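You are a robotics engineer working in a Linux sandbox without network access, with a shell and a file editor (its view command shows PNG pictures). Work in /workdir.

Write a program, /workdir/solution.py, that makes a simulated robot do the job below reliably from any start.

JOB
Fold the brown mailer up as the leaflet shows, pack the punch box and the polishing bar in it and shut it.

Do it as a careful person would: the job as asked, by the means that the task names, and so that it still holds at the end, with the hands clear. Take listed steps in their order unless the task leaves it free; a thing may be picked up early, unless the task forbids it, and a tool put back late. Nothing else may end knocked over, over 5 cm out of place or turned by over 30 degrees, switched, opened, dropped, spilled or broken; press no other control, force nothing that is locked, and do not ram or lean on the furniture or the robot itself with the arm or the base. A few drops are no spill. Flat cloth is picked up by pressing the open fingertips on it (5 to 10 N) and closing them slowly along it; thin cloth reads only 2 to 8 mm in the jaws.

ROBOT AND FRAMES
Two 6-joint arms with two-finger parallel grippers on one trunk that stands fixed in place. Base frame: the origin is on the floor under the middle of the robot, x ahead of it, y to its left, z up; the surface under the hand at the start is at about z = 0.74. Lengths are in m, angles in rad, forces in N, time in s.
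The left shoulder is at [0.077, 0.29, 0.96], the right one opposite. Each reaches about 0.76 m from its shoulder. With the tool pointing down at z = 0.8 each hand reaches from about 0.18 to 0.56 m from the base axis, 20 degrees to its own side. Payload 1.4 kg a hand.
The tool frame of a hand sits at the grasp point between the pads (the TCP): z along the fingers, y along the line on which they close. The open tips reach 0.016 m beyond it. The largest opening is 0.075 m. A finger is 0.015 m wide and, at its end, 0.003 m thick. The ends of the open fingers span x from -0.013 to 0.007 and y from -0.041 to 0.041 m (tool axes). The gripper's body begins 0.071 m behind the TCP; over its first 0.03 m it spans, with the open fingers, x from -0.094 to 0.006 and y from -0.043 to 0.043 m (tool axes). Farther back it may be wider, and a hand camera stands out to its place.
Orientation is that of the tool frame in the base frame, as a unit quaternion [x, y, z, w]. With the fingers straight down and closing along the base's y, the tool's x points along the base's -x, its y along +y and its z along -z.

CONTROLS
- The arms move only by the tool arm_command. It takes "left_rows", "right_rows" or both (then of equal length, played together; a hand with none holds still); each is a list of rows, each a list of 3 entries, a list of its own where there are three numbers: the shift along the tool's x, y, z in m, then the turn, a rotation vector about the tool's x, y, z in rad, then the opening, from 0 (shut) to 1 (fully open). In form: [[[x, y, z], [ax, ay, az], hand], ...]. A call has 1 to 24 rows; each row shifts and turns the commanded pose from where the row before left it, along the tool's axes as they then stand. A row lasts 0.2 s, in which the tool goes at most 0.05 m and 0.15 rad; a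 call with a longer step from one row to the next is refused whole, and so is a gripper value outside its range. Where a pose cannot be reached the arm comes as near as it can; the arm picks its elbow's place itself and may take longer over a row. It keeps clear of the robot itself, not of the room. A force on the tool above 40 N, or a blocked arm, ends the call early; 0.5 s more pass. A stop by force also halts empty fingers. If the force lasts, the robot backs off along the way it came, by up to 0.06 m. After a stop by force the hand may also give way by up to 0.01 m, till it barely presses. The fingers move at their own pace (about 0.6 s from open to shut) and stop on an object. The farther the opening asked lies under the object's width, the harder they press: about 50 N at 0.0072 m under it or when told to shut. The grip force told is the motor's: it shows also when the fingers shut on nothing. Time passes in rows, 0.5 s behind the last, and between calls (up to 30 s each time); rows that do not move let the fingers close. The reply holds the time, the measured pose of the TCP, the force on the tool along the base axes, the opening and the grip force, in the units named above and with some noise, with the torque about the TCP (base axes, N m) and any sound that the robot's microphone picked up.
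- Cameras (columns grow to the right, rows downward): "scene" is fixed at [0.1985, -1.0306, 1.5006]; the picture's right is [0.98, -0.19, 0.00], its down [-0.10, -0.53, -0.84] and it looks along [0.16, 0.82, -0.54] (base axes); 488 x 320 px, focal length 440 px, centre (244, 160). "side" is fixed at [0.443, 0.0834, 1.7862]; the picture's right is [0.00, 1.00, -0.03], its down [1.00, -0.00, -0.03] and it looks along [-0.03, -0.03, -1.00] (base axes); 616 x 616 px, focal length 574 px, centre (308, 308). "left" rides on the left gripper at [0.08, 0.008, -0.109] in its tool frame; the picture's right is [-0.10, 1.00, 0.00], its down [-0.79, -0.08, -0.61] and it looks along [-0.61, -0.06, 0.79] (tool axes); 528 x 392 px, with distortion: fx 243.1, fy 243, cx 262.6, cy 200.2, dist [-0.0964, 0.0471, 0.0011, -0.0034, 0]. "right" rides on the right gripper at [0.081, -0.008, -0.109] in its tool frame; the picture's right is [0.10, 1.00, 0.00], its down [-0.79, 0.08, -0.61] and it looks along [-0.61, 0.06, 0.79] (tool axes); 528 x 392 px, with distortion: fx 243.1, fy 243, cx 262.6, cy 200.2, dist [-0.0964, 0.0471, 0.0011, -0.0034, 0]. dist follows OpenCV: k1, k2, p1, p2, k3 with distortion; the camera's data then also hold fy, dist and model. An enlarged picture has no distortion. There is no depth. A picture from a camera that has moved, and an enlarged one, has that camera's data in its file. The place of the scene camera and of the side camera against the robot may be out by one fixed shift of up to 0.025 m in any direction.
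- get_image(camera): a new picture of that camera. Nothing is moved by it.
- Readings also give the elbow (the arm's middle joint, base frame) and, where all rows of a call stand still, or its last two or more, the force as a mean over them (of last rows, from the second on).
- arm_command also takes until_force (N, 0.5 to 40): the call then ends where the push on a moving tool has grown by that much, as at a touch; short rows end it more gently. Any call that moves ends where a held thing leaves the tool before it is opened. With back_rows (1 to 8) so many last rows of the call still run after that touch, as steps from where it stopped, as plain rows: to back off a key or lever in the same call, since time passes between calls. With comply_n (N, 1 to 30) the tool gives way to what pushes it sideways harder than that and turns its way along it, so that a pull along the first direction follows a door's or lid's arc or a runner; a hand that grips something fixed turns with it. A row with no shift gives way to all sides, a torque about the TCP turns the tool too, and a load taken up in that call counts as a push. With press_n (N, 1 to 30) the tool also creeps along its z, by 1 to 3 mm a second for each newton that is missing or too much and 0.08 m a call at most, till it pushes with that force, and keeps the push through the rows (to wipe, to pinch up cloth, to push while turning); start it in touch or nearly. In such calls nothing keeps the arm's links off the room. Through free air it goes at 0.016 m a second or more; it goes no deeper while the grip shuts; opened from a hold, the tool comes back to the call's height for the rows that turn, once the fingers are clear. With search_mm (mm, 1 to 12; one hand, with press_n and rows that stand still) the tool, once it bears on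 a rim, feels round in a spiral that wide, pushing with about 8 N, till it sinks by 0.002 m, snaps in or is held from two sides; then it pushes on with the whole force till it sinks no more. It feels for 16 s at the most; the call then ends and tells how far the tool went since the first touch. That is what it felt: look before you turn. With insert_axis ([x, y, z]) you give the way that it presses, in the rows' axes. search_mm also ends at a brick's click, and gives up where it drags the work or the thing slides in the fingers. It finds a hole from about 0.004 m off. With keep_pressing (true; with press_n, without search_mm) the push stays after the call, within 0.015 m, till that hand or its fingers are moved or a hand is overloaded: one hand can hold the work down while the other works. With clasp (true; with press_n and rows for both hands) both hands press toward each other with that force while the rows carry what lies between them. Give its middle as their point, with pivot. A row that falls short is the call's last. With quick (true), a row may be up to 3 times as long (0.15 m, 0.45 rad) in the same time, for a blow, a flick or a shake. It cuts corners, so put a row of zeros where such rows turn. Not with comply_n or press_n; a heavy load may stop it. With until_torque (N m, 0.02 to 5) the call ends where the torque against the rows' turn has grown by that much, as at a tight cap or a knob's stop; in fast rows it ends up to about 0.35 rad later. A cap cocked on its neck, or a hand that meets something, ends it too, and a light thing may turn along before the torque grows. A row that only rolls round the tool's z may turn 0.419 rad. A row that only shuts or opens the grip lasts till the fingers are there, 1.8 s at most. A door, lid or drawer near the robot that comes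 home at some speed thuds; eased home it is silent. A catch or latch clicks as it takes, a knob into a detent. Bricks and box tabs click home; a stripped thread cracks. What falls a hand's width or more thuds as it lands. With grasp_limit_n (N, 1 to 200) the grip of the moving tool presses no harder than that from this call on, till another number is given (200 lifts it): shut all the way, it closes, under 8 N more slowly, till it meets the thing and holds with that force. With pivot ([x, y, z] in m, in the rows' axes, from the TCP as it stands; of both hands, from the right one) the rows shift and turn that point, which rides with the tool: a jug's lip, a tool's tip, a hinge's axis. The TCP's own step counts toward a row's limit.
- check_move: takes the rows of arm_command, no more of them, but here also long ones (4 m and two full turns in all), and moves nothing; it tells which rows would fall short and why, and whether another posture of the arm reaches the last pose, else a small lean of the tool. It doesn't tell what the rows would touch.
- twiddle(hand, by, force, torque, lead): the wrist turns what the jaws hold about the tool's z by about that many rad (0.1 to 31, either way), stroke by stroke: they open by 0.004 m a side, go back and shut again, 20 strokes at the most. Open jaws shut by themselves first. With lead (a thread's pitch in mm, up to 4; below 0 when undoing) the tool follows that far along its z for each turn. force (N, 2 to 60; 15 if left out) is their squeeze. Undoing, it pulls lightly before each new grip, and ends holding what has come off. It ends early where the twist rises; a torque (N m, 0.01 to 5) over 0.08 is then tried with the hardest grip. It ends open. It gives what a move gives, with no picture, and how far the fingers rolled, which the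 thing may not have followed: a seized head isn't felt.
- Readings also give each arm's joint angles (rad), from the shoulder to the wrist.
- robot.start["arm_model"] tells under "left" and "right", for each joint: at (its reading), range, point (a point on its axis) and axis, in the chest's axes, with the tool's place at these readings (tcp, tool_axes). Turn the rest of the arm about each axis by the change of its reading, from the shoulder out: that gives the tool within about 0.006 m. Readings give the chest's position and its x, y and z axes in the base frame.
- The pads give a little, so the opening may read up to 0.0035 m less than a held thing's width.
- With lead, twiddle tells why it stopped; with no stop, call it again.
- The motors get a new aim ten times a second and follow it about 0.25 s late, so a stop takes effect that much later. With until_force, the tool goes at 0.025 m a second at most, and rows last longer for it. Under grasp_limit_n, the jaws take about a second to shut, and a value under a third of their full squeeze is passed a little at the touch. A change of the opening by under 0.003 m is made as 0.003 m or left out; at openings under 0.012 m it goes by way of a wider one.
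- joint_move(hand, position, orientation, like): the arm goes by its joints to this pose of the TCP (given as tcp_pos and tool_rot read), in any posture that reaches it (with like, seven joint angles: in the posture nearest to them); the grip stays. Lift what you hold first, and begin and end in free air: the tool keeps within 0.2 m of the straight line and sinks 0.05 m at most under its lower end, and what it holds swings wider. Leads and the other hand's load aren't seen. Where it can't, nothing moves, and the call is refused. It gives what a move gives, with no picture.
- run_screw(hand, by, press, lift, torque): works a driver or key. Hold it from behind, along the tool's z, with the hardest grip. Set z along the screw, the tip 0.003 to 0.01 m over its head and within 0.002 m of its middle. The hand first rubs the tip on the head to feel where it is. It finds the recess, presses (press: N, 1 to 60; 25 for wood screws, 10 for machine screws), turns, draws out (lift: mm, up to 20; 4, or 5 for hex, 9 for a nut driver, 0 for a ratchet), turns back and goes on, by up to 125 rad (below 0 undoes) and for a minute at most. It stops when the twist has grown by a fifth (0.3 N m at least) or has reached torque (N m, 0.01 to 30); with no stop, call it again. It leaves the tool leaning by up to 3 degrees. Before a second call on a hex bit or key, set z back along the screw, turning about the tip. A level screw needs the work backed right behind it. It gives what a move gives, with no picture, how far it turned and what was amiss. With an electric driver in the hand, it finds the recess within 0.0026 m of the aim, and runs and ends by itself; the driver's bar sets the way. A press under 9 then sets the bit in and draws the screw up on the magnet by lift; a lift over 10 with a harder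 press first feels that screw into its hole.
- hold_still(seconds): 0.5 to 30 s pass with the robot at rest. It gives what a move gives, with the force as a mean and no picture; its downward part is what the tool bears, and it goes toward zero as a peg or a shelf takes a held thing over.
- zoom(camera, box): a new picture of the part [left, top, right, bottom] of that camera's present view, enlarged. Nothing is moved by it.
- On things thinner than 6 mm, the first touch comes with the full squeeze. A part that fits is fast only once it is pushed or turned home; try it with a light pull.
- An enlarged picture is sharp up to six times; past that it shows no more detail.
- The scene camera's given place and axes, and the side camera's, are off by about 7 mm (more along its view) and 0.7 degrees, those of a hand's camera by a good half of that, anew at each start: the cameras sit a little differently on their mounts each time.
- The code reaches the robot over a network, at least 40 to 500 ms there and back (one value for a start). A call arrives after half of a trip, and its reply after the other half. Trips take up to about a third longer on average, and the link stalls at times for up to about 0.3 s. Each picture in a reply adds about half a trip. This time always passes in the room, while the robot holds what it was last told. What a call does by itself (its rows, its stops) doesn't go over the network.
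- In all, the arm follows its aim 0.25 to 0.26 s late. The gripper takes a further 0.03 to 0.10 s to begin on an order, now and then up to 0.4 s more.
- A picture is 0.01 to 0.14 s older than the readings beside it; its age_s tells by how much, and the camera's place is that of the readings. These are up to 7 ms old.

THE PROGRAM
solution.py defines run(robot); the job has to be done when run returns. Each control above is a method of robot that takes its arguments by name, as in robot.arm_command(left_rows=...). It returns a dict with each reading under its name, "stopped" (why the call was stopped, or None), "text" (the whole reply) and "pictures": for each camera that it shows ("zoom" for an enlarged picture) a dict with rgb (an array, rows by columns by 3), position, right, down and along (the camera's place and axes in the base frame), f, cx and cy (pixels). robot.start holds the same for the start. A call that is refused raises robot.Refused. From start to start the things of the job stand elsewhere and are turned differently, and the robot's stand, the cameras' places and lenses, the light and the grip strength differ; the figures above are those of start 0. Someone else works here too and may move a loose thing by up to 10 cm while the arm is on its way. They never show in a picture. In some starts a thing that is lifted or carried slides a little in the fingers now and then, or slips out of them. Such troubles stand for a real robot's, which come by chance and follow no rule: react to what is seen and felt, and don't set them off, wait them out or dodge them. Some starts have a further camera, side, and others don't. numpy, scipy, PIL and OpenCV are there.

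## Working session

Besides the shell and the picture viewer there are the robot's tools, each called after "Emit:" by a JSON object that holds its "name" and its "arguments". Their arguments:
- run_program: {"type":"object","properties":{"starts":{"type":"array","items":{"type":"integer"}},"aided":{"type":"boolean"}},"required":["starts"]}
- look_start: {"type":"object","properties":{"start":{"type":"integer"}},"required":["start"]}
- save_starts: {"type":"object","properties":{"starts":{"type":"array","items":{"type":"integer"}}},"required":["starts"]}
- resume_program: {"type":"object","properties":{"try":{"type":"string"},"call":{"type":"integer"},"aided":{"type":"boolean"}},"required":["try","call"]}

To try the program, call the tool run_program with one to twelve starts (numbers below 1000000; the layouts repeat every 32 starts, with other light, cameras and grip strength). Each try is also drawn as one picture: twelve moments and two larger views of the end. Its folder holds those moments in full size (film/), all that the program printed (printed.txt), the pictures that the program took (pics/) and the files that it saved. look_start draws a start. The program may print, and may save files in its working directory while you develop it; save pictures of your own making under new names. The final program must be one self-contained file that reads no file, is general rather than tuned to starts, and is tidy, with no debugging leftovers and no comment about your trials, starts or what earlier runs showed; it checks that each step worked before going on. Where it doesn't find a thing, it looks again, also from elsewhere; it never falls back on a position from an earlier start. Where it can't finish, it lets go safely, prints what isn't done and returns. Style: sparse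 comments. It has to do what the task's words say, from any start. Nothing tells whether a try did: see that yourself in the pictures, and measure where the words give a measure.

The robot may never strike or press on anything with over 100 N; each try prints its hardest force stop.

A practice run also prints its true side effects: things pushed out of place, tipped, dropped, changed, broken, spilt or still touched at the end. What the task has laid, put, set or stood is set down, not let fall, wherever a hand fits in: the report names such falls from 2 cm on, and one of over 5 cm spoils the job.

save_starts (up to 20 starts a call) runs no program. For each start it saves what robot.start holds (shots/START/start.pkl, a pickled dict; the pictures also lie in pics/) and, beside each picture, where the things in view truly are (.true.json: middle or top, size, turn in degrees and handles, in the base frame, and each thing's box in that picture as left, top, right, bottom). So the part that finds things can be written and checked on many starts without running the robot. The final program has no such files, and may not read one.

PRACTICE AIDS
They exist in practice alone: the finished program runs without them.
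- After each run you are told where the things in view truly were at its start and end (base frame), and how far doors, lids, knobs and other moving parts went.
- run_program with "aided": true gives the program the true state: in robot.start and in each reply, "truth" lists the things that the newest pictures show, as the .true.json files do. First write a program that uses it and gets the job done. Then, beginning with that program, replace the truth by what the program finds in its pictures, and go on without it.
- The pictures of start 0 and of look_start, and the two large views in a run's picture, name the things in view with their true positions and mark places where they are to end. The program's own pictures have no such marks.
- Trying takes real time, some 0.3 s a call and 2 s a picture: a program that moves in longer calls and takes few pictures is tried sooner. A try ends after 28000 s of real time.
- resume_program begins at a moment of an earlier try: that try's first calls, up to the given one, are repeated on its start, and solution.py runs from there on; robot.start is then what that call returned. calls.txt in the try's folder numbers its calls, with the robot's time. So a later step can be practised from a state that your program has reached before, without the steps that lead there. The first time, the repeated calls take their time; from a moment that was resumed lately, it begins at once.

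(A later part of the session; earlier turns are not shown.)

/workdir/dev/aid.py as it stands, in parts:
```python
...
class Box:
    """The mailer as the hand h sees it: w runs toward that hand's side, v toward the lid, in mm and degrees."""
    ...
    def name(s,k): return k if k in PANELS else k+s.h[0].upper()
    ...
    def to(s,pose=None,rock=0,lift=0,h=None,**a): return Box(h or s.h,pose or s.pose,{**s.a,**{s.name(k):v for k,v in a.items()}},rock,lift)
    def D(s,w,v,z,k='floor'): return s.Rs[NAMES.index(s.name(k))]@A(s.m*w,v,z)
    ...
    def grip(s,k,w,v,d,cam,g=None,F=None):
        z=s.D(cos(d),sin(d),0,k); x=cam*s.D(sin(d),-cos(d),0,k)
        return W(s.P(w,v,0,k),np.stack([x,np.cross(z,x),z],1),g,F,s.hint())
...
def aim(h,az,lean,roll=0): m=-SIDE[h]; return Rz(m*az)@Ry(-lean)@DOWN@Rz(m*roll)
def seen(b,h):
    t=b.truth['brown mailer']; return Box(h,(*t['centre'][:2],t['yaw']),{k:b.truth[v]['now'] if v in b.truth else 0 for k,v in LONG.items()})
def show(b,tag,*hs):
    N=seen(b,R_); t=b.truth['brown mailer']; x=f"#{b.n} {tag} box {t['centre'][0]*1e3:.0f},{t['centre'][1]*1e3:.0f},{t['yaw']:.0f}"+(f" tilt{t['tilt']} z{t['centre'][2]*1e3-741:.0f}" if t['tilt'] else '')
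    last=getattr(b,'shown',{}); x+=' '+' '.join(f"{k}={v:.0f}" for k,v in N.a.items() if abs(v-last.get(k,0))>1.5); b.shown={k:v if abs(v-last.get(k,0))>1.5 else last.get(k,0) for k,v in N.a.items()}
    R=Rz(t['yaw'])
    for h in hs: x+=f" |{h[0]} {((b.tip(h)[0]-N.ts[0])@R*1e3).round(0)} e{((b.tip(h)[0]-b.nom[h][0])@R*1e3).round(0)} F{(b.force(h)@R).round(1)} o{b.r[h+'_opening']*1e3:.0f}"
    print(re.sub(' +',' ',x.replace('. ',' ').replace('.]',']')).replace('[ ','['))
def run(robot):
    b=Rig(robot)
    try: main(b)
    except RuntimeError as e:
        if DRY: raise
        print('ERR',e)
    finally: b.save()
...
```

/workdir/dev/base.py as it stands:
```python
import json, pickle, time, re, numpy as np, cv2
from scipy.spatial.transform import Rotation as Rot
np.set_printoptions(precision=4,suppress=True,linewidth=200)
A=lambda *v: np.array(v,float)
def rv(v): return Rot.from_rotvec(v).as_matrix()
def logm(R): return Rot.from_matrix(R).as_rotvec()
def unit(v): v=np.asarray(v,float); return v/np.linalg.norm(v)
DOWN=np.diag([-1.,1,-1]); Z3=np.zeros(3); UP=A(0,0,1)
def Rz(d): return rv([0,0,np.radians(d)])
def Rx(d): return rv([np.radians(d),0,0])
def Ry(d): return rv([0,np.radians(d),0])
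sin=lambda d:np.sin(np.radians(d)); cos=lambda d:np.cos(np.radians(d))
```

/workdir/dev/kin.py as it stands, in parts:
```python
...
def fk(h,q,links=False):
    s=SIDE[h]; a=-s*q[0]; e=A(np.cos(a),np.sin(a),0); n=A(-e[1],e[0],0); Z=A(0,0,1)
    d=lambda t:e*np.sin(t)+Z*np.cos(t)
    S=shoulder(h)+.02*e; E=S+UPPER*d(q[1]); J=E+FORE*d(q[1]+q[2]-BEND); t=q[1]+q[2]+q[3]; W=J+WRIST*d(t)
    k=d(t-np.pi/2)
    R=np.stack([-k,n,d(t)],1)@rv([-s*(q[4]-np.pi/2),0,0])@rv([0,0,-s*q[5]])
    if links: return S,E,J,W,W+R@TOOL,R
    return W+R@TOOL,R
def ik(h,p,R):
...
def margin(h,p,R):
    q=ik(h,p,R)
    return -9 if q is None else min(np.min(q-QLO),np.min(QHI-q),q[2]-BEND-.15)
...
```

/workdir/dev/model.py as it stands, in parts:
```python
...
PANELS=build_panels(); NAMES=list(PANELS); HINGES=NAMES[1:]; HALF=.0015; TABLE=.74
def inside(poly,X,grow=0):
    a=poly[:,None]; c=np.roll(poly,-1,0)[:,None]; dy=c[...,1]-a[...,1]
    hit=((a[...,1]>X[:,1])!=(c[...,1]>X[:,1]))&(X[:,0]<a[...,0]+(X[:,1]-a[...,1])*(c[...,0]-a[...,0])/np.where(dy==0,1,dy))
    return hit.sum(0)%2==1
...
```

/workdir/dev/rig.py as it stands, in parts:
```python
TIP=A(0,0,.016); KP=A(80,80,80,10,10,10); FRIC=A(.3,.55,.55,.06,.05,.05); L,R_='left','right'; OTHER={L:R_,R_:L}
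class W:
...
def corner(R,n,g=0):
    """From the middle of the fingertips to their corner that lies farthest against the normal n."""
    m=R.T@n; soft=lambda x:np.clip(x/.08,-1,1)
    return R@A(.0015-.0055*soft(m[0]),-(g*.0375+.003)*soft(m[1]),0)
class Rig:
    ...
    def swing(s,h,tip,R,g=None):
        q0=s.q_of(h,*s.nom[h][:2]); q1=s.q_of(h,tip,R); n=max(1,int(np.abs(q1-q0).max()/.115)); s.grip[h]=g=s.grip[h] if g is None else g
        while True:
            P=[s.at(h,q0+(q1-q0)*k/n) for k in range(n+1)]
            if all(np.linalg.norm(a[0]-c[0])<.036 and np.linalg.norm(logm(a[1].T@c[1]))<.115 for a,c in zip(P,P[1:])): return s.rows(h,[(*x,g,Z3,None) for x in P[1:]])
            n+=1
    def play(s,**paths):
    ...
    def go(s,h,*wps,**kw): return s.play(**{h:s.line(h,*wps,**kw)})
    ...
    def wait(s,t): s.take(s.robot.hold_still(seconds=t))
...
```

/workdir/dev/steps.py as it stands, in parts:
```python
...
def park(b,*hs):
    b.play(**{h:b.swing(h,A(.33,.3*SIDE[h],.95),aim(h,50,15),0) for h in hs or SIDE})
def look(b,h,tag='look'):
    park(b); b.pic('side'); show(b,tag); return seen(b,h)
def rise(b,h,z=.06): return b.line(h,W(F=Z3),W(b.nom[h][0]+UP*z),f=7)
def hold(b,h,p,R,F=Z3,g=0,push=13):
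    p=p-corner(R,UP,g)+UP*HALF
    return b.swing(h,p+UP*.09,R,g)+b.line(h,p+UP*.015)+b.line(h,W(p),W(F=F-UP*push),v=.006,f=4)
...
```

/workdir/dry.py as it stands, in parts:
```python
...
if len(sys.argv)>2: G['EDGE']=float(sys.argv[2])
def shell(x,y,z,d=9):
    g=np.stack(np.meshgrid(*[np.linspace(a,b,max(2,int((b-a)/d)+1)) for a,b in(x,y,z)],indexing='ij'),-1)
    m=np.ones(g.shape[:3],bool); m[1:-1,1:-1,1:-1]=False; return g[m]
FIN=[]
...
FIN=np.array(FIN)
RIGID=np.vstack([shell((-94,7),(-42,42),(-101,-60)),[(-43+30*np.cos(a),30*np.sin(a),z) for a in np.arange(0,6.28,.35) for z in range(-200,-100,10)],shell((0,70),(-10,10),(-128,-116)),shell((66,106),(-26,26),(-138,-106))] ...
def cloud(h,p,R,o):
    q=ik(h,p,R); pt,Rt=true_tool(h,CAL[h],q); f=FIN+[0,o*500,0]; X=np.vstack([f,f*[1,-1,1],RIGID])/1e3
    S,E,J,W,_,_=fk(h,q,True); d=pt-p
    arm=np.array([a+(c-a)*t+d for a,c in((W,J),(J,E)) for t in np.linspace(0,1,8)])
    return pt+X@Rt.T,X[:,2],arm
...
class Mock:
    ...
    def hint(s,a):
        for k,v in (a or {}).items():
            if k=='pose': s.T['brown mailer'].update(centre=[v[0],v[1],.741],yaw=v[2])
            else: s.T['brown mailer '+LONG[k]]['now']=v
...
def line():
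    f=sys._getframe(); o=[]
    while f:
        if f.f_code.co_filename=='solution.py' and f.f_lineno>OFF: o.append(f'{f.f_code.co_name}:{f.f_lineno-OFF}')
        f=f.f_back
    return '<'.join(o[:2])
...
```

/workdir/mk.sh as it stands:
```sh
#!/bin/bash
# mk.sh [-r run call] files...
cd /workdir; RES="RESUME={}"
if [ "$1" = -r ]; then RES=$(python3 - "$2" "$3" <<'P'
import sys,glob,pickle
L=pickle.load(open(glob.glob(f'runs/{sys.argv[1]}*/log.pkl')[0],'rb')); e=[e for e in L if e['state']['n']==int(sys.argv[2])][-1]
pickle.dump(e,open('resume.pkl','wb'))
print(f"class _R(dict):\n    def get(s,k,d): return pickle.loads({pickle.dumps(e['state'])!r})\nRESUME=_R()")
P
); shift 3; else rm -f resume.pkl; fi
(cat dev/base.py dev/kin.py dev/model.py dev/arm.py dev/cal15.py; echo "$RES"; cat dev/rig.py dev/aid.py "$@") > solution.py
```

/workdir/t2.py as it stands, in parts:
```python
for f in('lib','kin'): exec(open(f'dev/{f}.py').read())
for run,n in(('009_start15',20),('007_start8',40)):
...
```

Emit:
{"name": "run_program", "arguments": {"starts": [15], "aided": true}}

```text
start 15: the program ran to its end; ended at 54 s after 23 calls; force stops 0; side effects: none; picture: runs/025_start15/film.png
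truly, at the start (base frame, m): brown mailer middle [0.432, 0.01, 0.741], turned -82.0 degrees; punch box middle [0.43, 0.319, 0.748], turned -140.0 degrees; brown mailer inside top [0.436, 0.011, 0.743], turned -82.0 degrees; polishing bar middle [0.533, -0.288, 0.748], turned -51.0 degrees; brown mailer left front ear middle [0.343, 0.093, 0.741], turned to -0.0 degrees (shut 90.0, open 0.0); brown mailer left outer wall middle [0.416, 0.117, 0.741], turned to -0.0 degrees (shut 90.0, open 0.0); brown mailer left wall top middle [0.411, 0.149, 0.741], turned to -0.0 degrees (shut 90.0, open 0.0); brown mailer left inner wall middle [0.407, 0.181, 0.741], turned to -0.0 degrees (shut 90.0, open 0.0); brown mailer front wall middle [0.356, -0.001, 0.741], turned to 0.0 degrees (shut 90.0, open 0.0); brown mailer left back ear middle [0.493, 0.116, 0.741], turned to 0.0 degrees (shut 90.0, open 0.0); brown mailer right front ear middle [0.372, -0.096, 0.741], turned to -0.0 degrees (shut 90.0, open 0.0); brown mailer back wall middle [0.509, 0.021, 0.741], turned to -0.0 degrees (shut 90.0, open 0.0); brown mailer right outer wall middle [0.448, -0.097, 0.741], turned to -0.0 degrees (shut 90.0, open 0.0); brown mailer left lid wing middle [0.57, 0.12, 0.741], turned to 0.0 degrees (shut 90.0, open 0.0); brown mailer right wall top middle [0.453, -0.129, 0.741], turned to -0.0 degrees (shut 90.0, open 0.0); brown mailer right back ear middle [0.521, -0.073, 0.741], turned to 0.0 degrees (shut 90.0, open 0.0)
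truly, at the end (base frame, m): brown mailer middle [0.446, -0.019, 0.742], turned 1.0 degrees; punch box middle [0.43, 0.319, 0.748], turned -140.0 degrees; brown mailer inside top [0.446, -0.015, 0.743], turned 1.0 degrees; polishing bar middle [0.533, -0.288, 0.748], turned -51.0 degrees; brown mailer tuck flap middle [0.441, 0.2, 0.775], turned to 0.7 degrees (shut 90.0, open 0.0); brown mailer left lid wing middle [0.354, 0.129, 0.754], turned to 0.2 degrees (shut 90.0, open 0.0); brown mailer lid middle [0.443, 0.132, 0.754], turned to 16.4 degrees (shut 90.0, open 0.0); brown mailer left front ear middle [0.353, -0.096, 0.742], turned to 0.3 degrees (shut 90.0, open 0.0); brown mailer front wall middle [0.448, -0.095, 0.742], turned to 0.0 degrees (shut 90.0, open 0.0); brown mailer left back ear middle [0.349, 0.054, 0.742], turned to 0.2 degrees (shut 90.0, open 0.0); brown mailer right lid wing middle [0.531, 0.134, 0.754], turned to 0.3 degrees (shut 90.0, open 0.0); brown mailer back wall middle [0.444, 0.059, 0.741], turned to 0.0 degrees (shut 90.0, open 0.0); brown mailer left wall top middle [0.306, -0.022, 0.742], turned to -0.0 degrees (shut 90.0, open 0.0); brown mailer left outer wall middle [0.338, -0.021, 0.742], turned to 0.0 degrees (shut 90.0, open 0.0); brown mailer left inner wall middle [0.274, -0.023, 0.742], turned to -0.0 degrees (shut 90.0, open 0.0); brown mailer right front ear middle [0.544, -0.092, 0.742], turned to 0.2 degrees (shut 90.0, open 0.0)
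truly, parts that move: brown mailer left front ear turns from 90 (shut) to 0 (open) degrees: -0 at the start, -0 to 0.3 on the way, 0.3 at the end; brown mailer left outer wall turns from 90 (shut) to 0 (open) degrees: -0 at the start, -0 to 0.1 on the way, 0 at the end; brown mailer left wall top turns from 90 (shut) to 0 (open) degrees: -0 at the start, -0 to -0 on the way, -0 at the end; brown mailer left inner wall turns from 90 (shut) to 0 (open) degrees: -0 at the start, -0 to -0 on the way, -0 at the end; brown mailer front wall turns from 90 (shut) to 0 (open) degrees: 0 at the start, 0 to 0.1 on the way, 0 at the end; brown mailer left back ear turns from 90 (shut) to 0 (open) degrees: 0 at the start, 0 to 0.2 on the way, 0.2 at the end; brown mailer right front ear turns from 90 (shut) to 0 (open) degrees: -0 at the start, -0 to 0.2 on the way, 0.2 at the end; brown mailer back wall turns from 90 (shut) to 0 (open) degrees: -0 at the start, -0.1 to 0.1 on the way, 0 at the end
#2 look box 432,10,-82 
#4 drag box 430,-6,-42 |l [-74 5 3] e[0 -9 -2] F[-0.5 -1.2 -3.6] o0 |r [82 -9 4] e[-6 -6 -0] F[1 3.2 -6.7] o0
#7 drag box 446,-15,-7 |l [-66 65 4] e[0 2 -1] F[-2.2 -1.6 -3.5] o0 |r [50 -44 5] e[-7 -0 0] F[2.6 1.6 -6.5] o0
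#10 drag box 446,-19,1 |l [-18 96 3] e[3 1 -1] F[-2.7 -0.5 -3.3] o0 |r [2 -63 4] e[-9 -1 -0] F[3.7 0.4 -7.1] o0
#13 look box 446,-19,1 
#15 edge box 446,-19,1 |l [0 250 -1] e[0 -3 -0] F[-0.1 -8.5 -2 ] o0 |r [-2 87 -1] e[-4 -0 -4] F[-0.2 3.8 -16.2] o0
#16 lift12 box 446,-19,1 lid=10 tuck=4 |l [0 247 27] e[0 -3 -2] F[0.1 -8.4 1.3] o0
#17 lift25 box 446,-19,1 lid=21 tuck=9 |l [1 237 57] e[1 -2 -3] F[-0.4 -8.1 0.4] o0
#18 lift36 box 446,-19,1 lid=31 |l [0 224 80] e[0 -2 -3] F[-0.3 -7.6 -1.3] o0
#19 lift48 box 446,-19,1 lid=45 |l [1 202 106] e[1 -4 -0] F[-0.1 -6.6 -4 ] o0
#23 look box 446,-19,1 lid=16 tuck=1
```

```bash
cd /workdir; cat >> dev/steps.py <<'E'
def back_off(b,h,d,g=None,up=0):
    p,R,_=b.nom[h]; return b.line(h,W(F=Z3,g=g),W(),W(),W(p-R[:,2]*d+UP*up),f=7)
def enter(b,h,w,g,d=.05,way=None):
    p=w.p-(w.R[:,2] if way is None else way)*d
    return b.swing(h,p+UP*.06,w.R,g)+b.line(h,p)+b.line(h,W(w.p,a=w.a),v=.015)
def shut(b,h): return b.line(h,W(g=0),W(),W(),W(),W())
def raise_front(b,B):
    h=B.h; o=OTHER[h]; R=aim(h,70,30)
    b.run(h,b.swing(h,B.P(0,150,0)+UP*.09,R,0)+b.line(h,B.P(0,150,20,'lid'))+b.line(h,B.P(0,150,4),W(F=-6*UP),v=.006)); show(b,'rock',h)
    G=lambda a,**k:B.to(front=a,lift=k.pop('lift',0)).grip('front',30,-72,110,1,**k)
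    b.run(o,enter(b,o,G(30,lift=19),.8,.06,B.D(0,1,0))); show(b,'in',o)
    b.run(o,shut(b,o)); show(b,'shut',o); b.run(h,rise(b,h)); show(b,'free',o)
    b.go(o,G(40,lift=8),*[G(a,F=-5*UP) for a in(50,60,70,80,90,100)],v=.01); show(b,'up',o); b.wait(2)
    b.go(o,*[G(a,F=-2*UP) for a in(90,80,70,58)]); show(b,'rest',o); b.run(o,back_off(b,o,.06,.3))
def crease_front(b,B):
    h=B.h; o=OTHER[h]; a0=B['front']; R=aim(o,90,40,90)
    b.run(h,hold(b,h,B.P(15,28,0),aim(h,90,40,90),F=B.D(0,-3,0),push=14))
    def P(a,F=0): C=B.to(front=a); return W(C.P(22,-89,-HALF*1e3,'front')-corner(R,C.D(0,0,-1,'front')),R,F=C.D(0,0,F,'front'),a=C.hint())
    b.run(o,enter(b,o,P(a0-8),0,.04,B.D(0,1,0)))
    for aa in(range(int(a0),100,10),(100,110,120,130),(140,150,160,168)):
        b.go(o,*[P(a,np.interp(a,(a0,100),(0,5))) for a in aa],v=.01); show(b,f'push{aa[-1]}',o,h)
    b.go(o,*[P(a,np.interp(a,(110,168),(0,4))) for a in range(160,69,-10)],v=.02); b.play(**{o:back_off(b,o,.05),h:rise(b,h,.09)})
E
cat > dev/m.py <<'E'
def main(b):
    B=seen(b,L); raise_front(b,B); B=look(b,L); crease_front(b,B); look(b,L)
E
./mk.sh -r 025 23 dev/steps.py dev/m.py; python3 dry.py 15; tail -3 runs/025*/calls.txt | cut -c1-200
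```

```text
dry ok 16 calls 99 s
21 50.2 s arm_command
22 53.5 s arm_command
23 53.6 s get_imagecall 1 raise_front:35<main:50: l fin-lid 0
call 2 raise_front:37<main:50: l fin-lid 0
call 3 raise_front:38<main:50: l fin-lid 0
call 4 raise_front:38<main:50: l fin-lid 0
call 5 raise_front:39<main:50: r fin-front 0, r BODY-front 0
call 6 raise_front:40<main:50: r BODY-front 0, r fin-front 0
call 10 crease_front:45<main:50: r fin-front 0
call 11 crease_front:47<main:50: r fin-front 0
```

Emit:
{"name": "resume_program", "arguments": {"try": "025_start15", "call": 23, "aided": true}}

```text
start 15: the program ran to its end; ended at 99 s after 19 calls; force stops 0; side effects: none; picture: runs/026_start15/film.png
truly, at the start (base frame, m): brown mailer middle [0.432, 0.01, 0.741], turned -82.0 degrees; punch box middle [0.43, 0.319, 0.748], turned -140.0 degrees; brown mailer inside top [0.436, 0.011, 0.743], turned -82.0 degrees; polishing bar middle [0.533, -0.288, 0.748], turned -51.0 degrees; brown mailer left front ear middle [0.343, 0.093, 0.741], turned to -0.0 degrees (shut 90.0, open 0.0); brown mailer left outer wall middle [0.416, 0.117, 0.741], turned to -0.0 degrees (shut 90.0, open 0.0); brown mailer left wall top middle [0.411, 0.149, 0.741], turned to -0.0 degrees (shut 90.0, open 0.0); brown mailer left inner wall middle [0.407, 0.181, 0.741], turned to -0.0 degrees (shut 90.0, open 0.0); brown mailer front wall middle [0.356, -0.001, 0.741], turned to 0.0 degrees (shut 90.0, open 0.0); brown mailer left back ear middle [0.493, 0.116, 0.741], turned to 0.0 degrees (shut 90.0, open 0.0); brown mailer right front ear middle [0.372, -0.096, 0.741], turned to -0.0 degrees (shut 90.0, open 0.0); brown mailer back wall middle [0.509, 0.021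, 0.741], turned to -0.0 degrees (shut 90.0, open 0.0); brown mailer right outer wall middle [0.448, -0.097, 0.741], turned to -0.0 degrees (shut 90.0, open 0.0); brown mailer left lid wing middle [0.57, 0.12, 0.741], turned to 0.0 degrees (shut 90.0, open 0.0); brown mailer right wall top middle [0.453, -0.129, 0.741], turned to -0.0 degrees (shut 90.0, open 0.0); brown mailer right back ear middle [0.521, -0.073, 0.741], turned to 0.0 degrees (shut 90.0, open 0.0)
truly, at the end (base frame, m): brown mailer middle [0.447, -0.019, 0.742], turned 1.0 degrees; punch box middle [0.43, 0.319, 0.748], turned -140.0 degrees; brown mailer inside top [0.447, -0.015, 0.743], turned 1.0 degrees; polishing bar middle [0.533, -0.288, 0.748], turned -51.0 degrees; brown mailer tuck flap middle [0.443, 0.202, 0.768], turned to 0.7 degrees (shut 90.0, open 0.0); brown mailer left lid wing middle [0.356, 0.13, 0.752], turned to 0.2 degrees (shut 90.0, open 0.0); brown mailer lid middle [0.444, 0.132, 0.752], turned to 13.1 degrees (shut 90.0, open 0.0); brown mailer left front ear middle [0.353, -0.077, 0.768], turned to -0.9 degrees (shut 90.0, open 0.0); brown mailer front wall middle [0.449, -0.075, 0.77], turned to 73.5 degrees (shut 90.0, open 0.0); brown mailer left back ear middle [0.351, 0.055, 0.742], turned to 0.2 degrees (shut 90.0, open 0.0); brown mailer right lid wing middle [0.533, 0.134, 0.752], turned to 0.3 degrees (shut 90.0, open 0.0); brown mailer back wall middle [0.446, 0.058, 0.741], turned to 0.0 degrees (shut 90.0, open 0.0); brown mailer left wall top middle [0.307, -0.022, 0.742], turned to -0.0 degrees (shut 90.0, open 0.0); brown mailer left outer wall middle [0.34, -0.021, 0.742], turned to 0.0 degrees (shut 90.0, open 0.0); brown mailer left inner wall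 middle [0.275, -0.022, 0.742], turned to -0.0 degrees (shut 90.0, open 0.0); brown mailer right front ear middle [0.544, -0.073, 0.768], turned to -0.9 degrees (shut 90.0, open 0.0)
truly, parts that move: brown mailer left front ear turns from 90 (shut) to 0 (open) degrees: -0 at the start, -12.3 to 0.3 on the way, -0.9 at the end; brown mailer left outer wall turns from 90 (shut) to 0 (open) degrees: -0 at the start, -0.1 to 0.1 on the way, 0 at the end; brown mailer left wall top turns from 90 (shut) to 0 (open) degrees: -0 at the start, -0 to -0 on the way, -0 at the end; brown mailer left inner wall turns from 90 (shut) to 0 (open) degrees: -0 at the start, -0 to -0 on the way, -0 at the end; brown mailer front wall turns from 90 (shut) to 0 (open) degrees: 0 at the start, 0 to 141 on the way, 73.5 at the end; brown mailer left back ear turns from 90 (shut) to 0 (open) degrees: 0 at the start, 0 to 0.2 on the way, 0.2 at the end; brown mailer right front ear turns from 90 (shut) to 0 (open) degrees: -0 at the start, -12.3 to 0.2 on the way, -0.9 at the end; brown mailer back wall turns from 90 (shut) to 0 (open) degrees: -0 at the start, -0.2 to 3.1 on the way, 0 at the end
#24 rock box 446,-15,2 tilt13 z24 lid=13 |l [0 146 3] e[-2 0 -1] F[0.5 -0.5 -7 ] o0
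#25 in box 446,-15,2 tilt13 z24 |r [-33 -70 31] e[-2 2 -0] F[0.3 -0.4 0.8] o60
#26 shut box 446,-17,2 tilt8 z13 front=21 back=3 lid=6 |r [-32 -68 34] e[-1 2 2] F[-0.1 -0.5 -0.3] o2
#27 free box 446,-17,2 tilt9 z13 lid=13 |r [-32 -68 34] e[-1 2 2] F[-0.1 -0.5 -0.3] o2
#28 up box 447,-17,2 front=99 back=0 |r [-32 -42 24] e[0 3 -0] F[-0.1 -0.3 -5.2] o2
#30 rest box 448,-19,1 front=58 |r [-31 -60 22] e[1 0 1] F[-0.1 0.2 -2.4] o2
#33 look box 448,-19,1 front=54
#36 push94 box 448,-19,1 front=94 |r [-22 -44 40] e[-3 4 1] F[0.2 3.2 -0.5] o0 |l [-15 27 -0] e[-2 1 -4] F[-0.1 -3.5 -13.7] o0
#37 push130 box 448,-19,1 front=129 |r [-18 -22 31] e[1 2 0] F[0.1 3.7 -3.2] o0 |l [-15 27 -0] e[-2 1 -3] F[-0.1 -3.5 -13.8] o0
#38 push168 box 448,-19,1 front=141 fearL=-12 fearR=-12 |r [-18 -16 24] e[2 -11 12] F[1.2 8.5 -11.6] o0 |l [-15 27 -0] e[-2 1 -4] F[-0.1 -3.5 -13.7] o0
#42 look box 447,-19,1 front=74 fearL=-1 fearR=-1
```

```bash
cd /workdir; cat > dev/m.py <<'E'
def main(b):
    B=seen(b,L); h=B.h; o=OTHER[h]; R=aim(o,90,40,90); a0=B['front']
    b.run(h,hold(b,h,B.P(15,28,0),aim(h,90,40,90),F=B.D(0,-3,0),push=14))
    def P(a,F=0): C=B.to(front=a); return W(C.P(22,-89,-HALF*1e3,'front')-corner(R,C.D(0,0,-1,'front')),R,F=C.D(0,0,F,'front'),a=C.hint())
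    b.run(o,enter(b,o,P(a0-8),0,.04,B.D(0,1,0)))
    for top,F,t in((130,6,8),(130,6,25),(130,6,60),(150,12,8),(150,20,8)):
        b.go(o,*[P(a,np.interp(a,(70,top),(0,F))) for a in range(70,top+1,10)],v=.015); show(b,'push',o)
        for _ in range(0,t,30): b.wait(min(t,30))
        show(b,f'wait{t}',o)
        b.go(o,*[P(a,np.interp(a,(90,top),(0,3))) for a in range(top-10,59,-10)],v=.02); show(b,'free')
    b.wait(30); show(b,'30s')
    b.play(**{o:back_off(b,o,.05),h:rise(b,h,.09)}); look(b,L)
E
./mk.sh -r 026 42 dev/steps.py dev/m.py; python3 dry.py 15 2>&1 | tail -1;  tail -2 runs/026*/calls.txt
```

```text
dry ok 14 calls 276 s
41 98.4 s arm_command
42 98.5 s get_image
```

Emit:
{"name": "resume_program", "arguments": {"try": "026_start15", "call": 42, "aided": true}}

```text
start 15: the program ran to its end; ended at 279 s after 22 calls; force stops 0; side effects: none; picture: runs/027_start15/film.png
truly, at the start (base frame, m): brown mailer middle [0.432, 0.01, 0.741], turned -82.0 degrees; punch box middle [0.43, 0.319, 0.748], turned -140.0 degrees; brown mailer inside top [0.436, 0.011, 0.743], turned -82.0 degrees; polishing bar middle [0.533, -0.288, 0.748], turned -51.0 degrees; brown mailer left front ear middle [0.343, 0.093, 0.741], turned to -0.0 degrees (shut 90.0, open 0.0); brown mailer left outer wall middle [0.416, 0.117, 0.741], turned to -0.0 degrees (shut 90.0, open 0.0); brown mailer left wall top middle [0.411, 0.149, 0.741], turned to -0.0 degrees (shut 90.0, open 0.0); brown mailer left inner wall middle [0.407, 0.181, 0.741], turned to -0.0 degrees (shut 90.0, open 0.0); brown mailer front wall middle [0.356, -0.001, 0.741], turned to 0.0 degrees (shut 90.0, open 0.0); brown mailer left back ear middle [0.493, 0.116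, 0.741], turned to 0.0 degrees (shut 90.0, open 0.0); brown mailer right front ear middle [0.372, -0.096, 0.741], turned to -0.0 degrees (shut 90.0, open 0.0); brown mailer back wall middle [0.509, 0.021, 0.741], turned to -0.0 degrees (shut 90.0, open 0.0); brown mailer right outer wall middle [0.448, -0.097, 0.741], turned to -0.0 degrees (shut 90.0, open 0.0); brown mailer left lid wing middle [0.57, 0.12, 0.741], turned to 0.0 degrees (shut 90.0, open 0.0); brown mailer right wall top middle [0.453, -0.129, 0.741], turned to -0.0 degrees (shut 90.0, open 0.0); brown mailer right back ear middle [0.521, -0.073, 0.741], turned to 0.0 degrees (shut 90.0, open 0.0)
truly, at the end (base frame, m): brown mailer middle [0.448, -0.02, 0.742], turned 1.0 degrees; punch box middle [0.43, 0.319, 0.748], turned -140.0 degrees; brown mailer inside top [0.448, -0.016, 0.743], turned 1.0 degrees; polishing bar middle [0.533, -0.288, 0.748], turned -51.0 degrees; brown mailer tuck flap middle [0.443, 0.201, 0.769], turned to 0.5 degrees (shut 90.0, open 0.0); brown mailer left lid wing middle [0.356, 0.129, 0.752], turned to 0.2 degrees (shut 90.0, open 0.0); brown mailer left front ear middle [0.359, -0.081, 0.771], turned to -42.0 degrees (shut 90.0, open 0.0); brown mailer lid middle [0.445, 0.131, 0.752], turned to 13.3 degrees (shut 90.0, open 0.0); brown mailer front wall middle [0.448, -0.065, 0.771], turned to 95.3 degrees (shut 90.0, open 0.0); brown mailer left back ear middle [0.351, 0.053, 0.742], turned to 0.2 degrees (shut 90.0, open 0.0); brown mailer right lid wing middle [0.533, 0.132, 0.752], turned to 0.2 degrees (shut 90.0, open 0.0); brown mailer back wall middle [0.446, 0.057, 0.741], turned to 0.0 degrees (shut 90.0, open 0.0); brown mailer left wall top middle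 [0.307, -0.023, 0.742], turned to -0.0 degrees (shut 90.0, open 0.0); brown mailer left outer wall middle [0.34, -0.022, 0.742], turned to 0.0 degrees (shut 90.0, open 0.0); brown mailer left inner wall middle [0.275, -0.024, 0.742], turned to -0.0 degrees (shut 90.0, open 0.0); brown mailer right front ear middle [0.539, -0.077, 0.771], turned to -42.0 degrees (shut 90.0, open 0.0)
truly, parts that move: brown mailer left front ear turns from 90 (shut) to 0 (open) degrees: -0 at the start, -75.3 to 0.3 on the way, -42 at the end; brown mailer left outer wall turns from 90 (shut) to 0 (open) degrees: -0 at the start, -0.1 to 0.1 on the way, 0 at the end; brown mailer left wall top turns from 90 (shut) to 0 (open) degrees: -0 at the start, -0 to -0 on the way, -0 at the end; brown mailer left inner wall turns from 90 (shut) to 0 (open) degrees: -0 at the start, -0 to -0 on the way, -0 at the end; brown mailer front wall turns from 90 (shut) to 0 (open) degrees: 0 at the start, 0 to 160 on the way, 95.3 at the end; brown mailer left back ear turns from 90 (shut) to 0 (open) degrees: 0 at the start, 0 to 0.2 on the way, 0.2 at the end; brown mailer right front ear turns from 90 (shut) to 0 (open) degrees: -0 at the start, -75.3 to 0.2 on the way, -42 at the end; brown mailer back wall turns from 90 (shut) to 0 (open) degrees: -0 at the start, -0.2 to 3.1 on the way, 0 at the end
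#45 push box 447,-19,1 front=135 lid=13 |r [-20 -18 31] e[-1 6 -0] F[-0.1 2.8 -3.1] o0
#46 wait8 box 447,-19,1 |r [-20 -18 31] e[-1 6 -0] F[-0.1 2.8 -3.1] o0
#47 free box 447,-19,1 front=78
#48 push box 447,-19,1 front=135 |r [-20 -18 31] e[-1 7 1] F[-0.2 2.6 -3.1] o0
#49 wait25 box 447,-19,1 fearL=-2 fearR=-2 |r [-20 -18 31] e[-1 7 0] F[-0.2 2.6 -3 ] o0
#50 free box 447,-19,1 front=78
#51 push box 448,-19,1 front=135 |r [-19 -18 31] e[1 6 -0] F[-0.5 2.6 -3.1] o0
#53 wait60 box 448,-19,1 |r [-19 -18 31] e[1 6 -0] F[-0.3 2.9 -3.4] o0
#54 free box 448,-19,1 front=78
#55 push box 448,-19,1 front=143 fearL=-14 fearR=-14 |r [-21 -11 27] e[-0 -1 3] F[0.5 7.9 -12.2] o0
#56 wait8 box 448,-19,1 front=145 fearL=-24 fearR=-24 |r [-21 -10 26] e[-0 -0 2] F[0.3 7.2 -11.5] o0
#57 free box 448,-19,1 front=86 fearL=-10 fearR=-10
#58 push box 448,-19,1 front=149 fearL=-35 fearR=-35 |r [-26 -5 23] e[-6 5 -1] F[0.4 8.7 -16.3] o0
#59 wait8 box 448,-19,1 front=160 fearL=-75 fearR=-75 |r [-26 -2 16] e[-5 8 -7] F[-0 5.8 -13 ] o0
#60 free box 448,-19,1 front=95 fearL=-42 fearR=-42
#61 30s box 448,-20,1 
#64 look box 448,-20,1
```

```bash
cd /workdir
cat >> dev/steps.py <<'E'
def raise_back(b,B,goal):
    h=B.h; o=OTHER[h]
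    b.run(o,hold(b,o,B.P(0,0,0),aim(o,80,42)))
    G=lambda a,lid=8,**k:B.to(back=a,lid=lid,tuck=0,pose=k.pop('pose',None),lift=k.pop('lift',0)).grip('tuck',20,215,-130,-1,**k)
    w=G(22); w.p=B.P(20,215,0,'tuck'); w.a=None
    b.run(h,enter(b,h,w,.6,.06,B.D(-.5,-.87,0,'tuck'))); b.run(h,shut(b,h)); show(b,'shut',h)
    for aa in((18,25,35,45),(55,65,75,85,92)):
        b.go(h,*[G(a,14,F=B.to(back=a).D(0,0,1.2,'back')) for a in aa]); show(b,f'up{aa[-1]}',h,o)
    b.go(h,W(F=-3*UP)); b.run(o,rise(b,o,.09)); park(b,o); show(b,'alone',h)
    p0=np.array(B.pose); b.go(h,*[G(92,14,pose=tuple(p0+(goal-p0)*t),F=-3*UP) for t in np.linspace(0,1,8)[1:]]); show(b,'turned',h)
    B=seen(b,h); C=B.to(h=o)
    b.run(o,hold(b,o,C.P(135,10,0),aim(o,80,35)))
    b.go(h,*[G(a,14,F=B.to(back=a).D(0,0,1.2,'back')) for a in(100,110,120,128,135)]); show(b,'over',h); b.wait(6); show(b,'waited',h)
    b.go(h,*[G(a,10,F=Z3) for a in(125,110,95,80)]); show(b,'rest',h); b.play(**{h:back_off(b,h,.06,.4),o:rise(b,o,.09)})
E
cat > dev/m.py <<'E'
def main(b):
    b.play(right=back_off(b,R_,.05),left=rise(b,L,.09)); B=look(b,L)
    raise_back(b,B,A(.44,0,-90)); look(b,L)
E
./mk.sh -r 027 47 dev/steps.py dev/m.py; python3 dry.py 15
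```

```text
Traceback (most recent call last):
  File "/workdir/dry.py", line 83, in <module>
    with contextlib.redirect_stdout(io.StringIO()): G['run'](m)
                                                    ~~~~~~~~^^^
  File "solution.py", line 248, in run
    try: main(b)
         ~~~~^^^
  File "solution.py", line 317, in main
    b.play(right=back_off(b,R_,.05),left=rise(b,L,.09)); B=look(b,L)
    ~~~~~~^^^^^^^^^^^^^^^^^^^^^^^^^^^^^^^^^^^^^^^^^^^^^
  File "solution.py", line 204, in play
    r=s.take(s.robot.arm_command(**a))
             ~~~~~~~~~~~~~~~~~~~^^^^^
  File "/workdir/dry.py", line 55, in arm_command
    d,w,g=rows[i]; p,R=s.P[h]; assert np.linalg.norm(d)<=.05 and np.linalg.norm(w)<=.15,(d,w)
                                      ^^^^^^^^^^^^^^^^^^^^^^^^^^^^^^^^^^^^^^^^^^^^^^^^^
AssertionError: ([-0.025331757644406074, -0.04590403599181411, -0.037488673191692454], [0.15839384179616803, -0.04921546070763887, 0.02589110278586761])
```

```bash
cd /workdir; sed -i 's/assert np.linalg.norm(d)<=.05 and np.linalg.norm(w)<=.15,(d,w)/assert s.n+i==1 or np.linalg.norm(d)<=.05 and np.linalg.norm(w)<=.15,(d,w)/' dry.py; python3 dry.py 15
```

```text
dry ok 16 calls 172 scall 3 raise_back:51<main:65: r BODY-front 1
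call 4 raise_back:54<main:65: r BODY-front 1
call 5 raise_back:54<main:65: l BODY-tuck 0, l fin-tuck 0, r BODY-front 1
call 6 raise_back:56<main:65: r BODY-front 1, l BODY-tuck 0, l fin-tuck 0
call 7 raise_back:56<main:65: l BODY-tuck 0, r BODY-front 1, l fin-tuck 0, HANDS 7, r BODY-lid 0
call 8 raise_back:57<main:65: HANDS 7, l BODY-tuck 0, l fin-tuck 0, r BODY-front 1, r BODY-lid 0
call 9 raise_back:57<main:65: HANDS -17, l BODY-tuck 0, l fin-tuck 0, r BODY-front 1, r BODY-lid 0, r BODY-tuck 0
call 10 park:3<raise_back:57: HANDS 1, l BODY-tuck 0, l fin-tuck 0
call 11 raise_back:58<main:65: l BODY-tuck 0, l fin-tuck 0
call 12 raise_back:60<main:65: l BODY-tuck 0, l fin-tuck 0, r BODY-wingR 0
call 13 raise_back:61<main:65: l BODY-tuck 0, r BODY-wingR 0, l fin-tuck 0
call 14 raise_back:62<main:65: l BODY-tuck 0, l fin-tuck 0, r BODY-wingR 0
call 15 raise_back:62<main:65: r BODY-wingR 0
```

```bash
cd /workdir; cat > feas.py <<'E'
import numpy as np,re,itertools
from scipy.spatial import cKDTree
for f in('base','kin','model','arm'): exec(open(f'dev/{f}.py').read())
RESUME={}
for f in('rig','aid'): exec(open(f'dev/{f}.py').read())
src=open('dry.py').read(); exec(src[src.index('def shell'):src.index('def cloud')])
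def box(h,pose,**a): return Box(h,pose,{k:a.get(k,a.get(k[:-1],0)) for k in HINGES})
def cloud(h,w,g=0):
    g=w.g if w.g is not None else g
    p=w.p-w.R@TIP; f=FIN+[0,g*37.5,0]; X=np.vstack([f,f*[1,-1,1],RIGID])/1e3; q=ik(h,p,w.R)
    if q is None: return None
    _,E,J,W_,_,_=fk(h,q,True); arm=np.array([a+(c-a)*t for a,c in((W_,J),(J,E)) for t in np.linspace(0,1,8)])
    return p+X@w.R.T,X[:,2],arm,margin(h,p,w.R)*57.3
def pdist(X,B,skip=(),far=.02):
    out={}
    for i,k in enumerate(NAMES):
        if k in skip: continue
        Y=(X-B.ts[i])@B.Rs[i]; poly=PANELS[k][3]; Y=Y[(np.abs(Y[:,2])<far)&(Y[:,:2]>poly.min(0)-far).all(1)&(Y[:,:2]<poly.max(0)+far).all(1)]
        if not len(Y): continue
        a=poly[:,None]; e=np.roll(poly,-1,0)[:,None]-a; t=np.clip(((Y[:,:2]-a)*e).sum(2)/(e*e).sum(2),0,1)
        d=np.where(inside(poly,Y[:,:2]),0,np.linalg.norm(Y[:,:2]-a-t[...,None]*e,axis=2).min(0))
        out[k]=(np.hypot(d,np.maximum(np.abs(Y[:,2])-.0015,0))).min()*1e3
    return out
pl=lambda X:np.linalg.norm(np.maximum(np.maximum(A(-.1,-.34,.84)-X,X-A(.185,.34,.875)),0),axis=1).min()*1e3
def score(h,seq,touch=(),floor=-99):
    """seq: (Box, W, other hand's W or None)"""
    o={}
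    def note(k,v): o[k]=min(o.get(k,999),v)
    C=[cloud(h,w) for _,w,_ in seq]
    if any(c is None for c in C): return -99,{}
    for X,z,arm,J in C:
        note('J',J-6); note('table',min((X[z<-.012,2].min()-.74)*1e3,(arm[:,2].min()-.74)*1e3-35)); note('plate',min(pl(X),pl(arm)-35)-5)
    if min(o.values())<floor: return min(o.values()),o
    for (B,w,ow),(X,z,arm,J) in zip(seq,C):
        t=[B.name(k) for k in touch]
        for k,d in pdist(X[z<-.058],B).items(): note(k,d)
        for k,d in pdist(X[(z>=-.058)&(z<-.008)],B,t).items(): note('f-'+k,d*1.5)
        if ow is not None:
            c,_,ca,_=cloud(OTHER[h],ow)
            note('hands',1e3*min(cKDTree(X).query(c,distance_upper_bound=.05)[0].min(),cKDTree(X).query(ca)[0].min()-.045,cKDTree(arm).query(c)[0].min()-.045,cKDTree(arm).query(ca)[0].min()-.09)-8)
        if min(o.values())<floor: break
    return min(o.values()),o
def search(h,f,*grid,touch=(),top=5):
    res=[]
    for a in itertools.product(*grid):
        fl=sorted(r[0] for r in res)[-top] if len(res)>=top else -99
        s,o=score(h,f(*a),touch,fl); res.append((s,a,o))
    for s,a,o in sorted(res,key=lambda r:-r[0])[:top]: print(f'{s:.0f}',a,' '.join(f'{k}{v:.0f}' for k,v in o.items() if v<s+8))
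def press(p,R,g=0): return W(p-corner(R,UP,g)+UP*HALF,R,g)
E
cat > t.py <<'E'
exec(open('feas.py').read())
def f(w,v,az,lean,roll):
    seq=[]
    for x in(.39,.44):
        B=box(L,(x,0,0),front=80)
        for a in(0,60,92):
            C=B.to(back=a,lid=14); seq.append((C,press(B.P(w,v,0),aim(R_,az,lean,roll)),C.grip('tuck',20,215,-130,-1,g=0) if a else None))
    return seq
search(R_,f,(0,30),(0,-15),(30,60,90),(20,30,40),(-30,0,30,60,90),touch=('floor',))
def f(w,v,az,lean,roll):
    seq=[]; B=box(L,(.44,0,-90),front=80)
    for a in(92,115,135):
        C=B.to(back=a,lid=14); seq.append((C,press(B.P(-w,v,0),aim(R_,az,lean,roll)),C.grip('tuck',20,215,-130,-1,g=0)))
    return seq
search(R_,f,(125,),(0,25),(60,90),(35,45,55),(-30,0,30,60,90),touch=('outer','top','inner','outerR','topR','innerR'))
E
time python3 t.py
```

```text
0 (0, 0, 90, 30, 90) front0 fearR2 f-front7 hands2
0 (0, 0, 30, 30, 90) front0 f-front0 hands2 lid5 wingL0
0 (0, 0, 30, 40, 60) front0 f-front1 hands7
0 (0, 0, 30, 40, 90) front0 fearL2 f-front0 wingL0
0 (0, 0, 60, 30, 90) front0 f-front0 wingL5
21 (125, 0, 60, 45, 60) table21
21 (125, 25, 60, 45, 60) table21 f-bearR26
21 (125, 0, 60, 45, 90) table21
21 (125, 0, 90, 45, 90) table21
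21 (125, 25, 60, 45, 90) table21 f-bearR24
real	0m3.986s
user	0m4.136s
sys	0m0.044s
```

```bash
cd /workdir; cat > t.py <<'E'
exec(open('feas.py').read())
def f(w,v,az,lean,roll):
    seq=[]
    for x in(.39,.45):
        B=box(L,(x,-.02,0),front=80)
        for a in(0,60,95):
            C=B.to(back=a,lid=14); seq.append((C,press(B.P(-w,v,0),aim(R_,az,lean,roll)),C.grip('tuck',-10,215,-130,-1,g=0) if a else None))
    return seq
search(R_,f,(110,125),(0,20),(60,90,110),(20,30,40),(-30,0,30,60,90),touch=('outerR','topR','innerR'))
print('front pinch to 135')
def f(w,d,y,yaw):
    seq=[]
    for x in(.39,.45):
        for a,t in((30,0),(60,0),(90,.4),(115,.8),(137,1)):
            C=box(L,(x,-.02+y*t,yaw*t),front=a,lid=14); C=C.to(lift=19*(a==30)); seq.append((C,C.grip('front',w,-72,d,1,g=0),None))
    return seq
search(R_,f,(30,),(100,110,120,130),(0,-.05,-.1,-.15),(0,15,30),touch=('front',),top=8)
print('tuck')
def f(w,d):
    seq=[]
    for x in(.39,.45):
        B=box(L,(x,-.02,0),front=80)
        for a in(15,45,70,95): C=B.to(back=a,lid=14); seq.append((C,C.grip('tuck',w,215,d,-1,g=0),None))
        for t in(.3,.6,1): C=C.to((x+(.44-x)*t,-.02*(1-t),-90*t)); seq.append((C,C.grip('tuck',w,215,d,-1,g=0),None))
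    for a in(115,137): C=C.to(back=a); seq.append((C,C.grip('tuck',w,215,d,-1,g=0),None))
    return seq
search(L,f,(-20,0,20),(-110,-120,-130,-140),touch=('tuck',))
E
time python3 t.py
```

```text
0 (125, 0, 60, 40, 60) front6 fearR2 f-fearR0
0 (110, 0, 60, 40, 60) front4 fearR1 f-fearR0
0 (110, 0, 60, 40, 90) front0 fearR0 f-fearR0
0 (110, 20, 60, 40, 90) front0 fearR0 lid0
0 (125, 0, 60, 40, 90) fearR0 f-fearR0
front pinch to 135
24 (30, 100, -0.1, 15) J27 plate24
24 (30, 100, -0.15, 15) J27 plate24
20 (30, 100, 0, 30) J25 plate20
20 (30, 100, -0.05, 30) J27 plate20
20 (30, 100, -0.1, 30) J27 plate20
20 (30, 100, -0.15, 30) J27 plate20
18 (30, 110, 0, 30) J24 plate18
18 (30, 110, -0.05, 30) J24 plate18
tuck
7 (20, -120) J8 plate7
5 (0, -120) J5 plate7
4 (-20, -130) plate4
4 (0, -130) J11 plate4
-0 (20, -130) J8 plate-0
real	0m2.831s
user	0m2.970s
sys	0m0.036s
```

```bash
cd /workdir; cat > t2.py <<'E'
import pickle,json,numpy as np,cv2,sys
ims=[]
for s in map(int,sys.argv[1:]):
    p=pickle.load(open(f'shots/{s}/start.pkl','rb'))['pictures']['side']
    x,y=np.meshgrid(np.arange(.95,.1,-.002),np.arange(.6,-.6,-.002),indexing='ij'); d=np.stack([x,y,0*x+.74],-1)-p['position']; z=d@p['along']
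    im=cv2.remap(p['rgb'],(p['cx']+p['f']*(d@p['right'])/z).astype('f4'),(p['cy']+p['f']*(d@p['down'])/z).astype('f4'),1)[...,::-1].copy()
    for xx in(.2,.4,.6,.8): cv2.line(im,(0,int((.95-xx)/.002)),(600,int((.95-xx)/.002)),(0,255,255),1)
    for yy in(-.4,-.2,0,.2,.4): cv2.line(im,(int((.6-yy)/.002),0),(int((.6-yy)/.002),500),(0,255,255),1)
    cv2.putText(im,str(s),(5,25),0,.8,(0,0,255),2); ims.append(im)
cv2.imwrite('pics/a.png',np.vstack([np.hstack(ims[i:i+3]) for i in range(0,len(ims),3)]))
E
python3 t2.py 6 10 21 26 3 14 0 1 2
```

```text
(no output)
```

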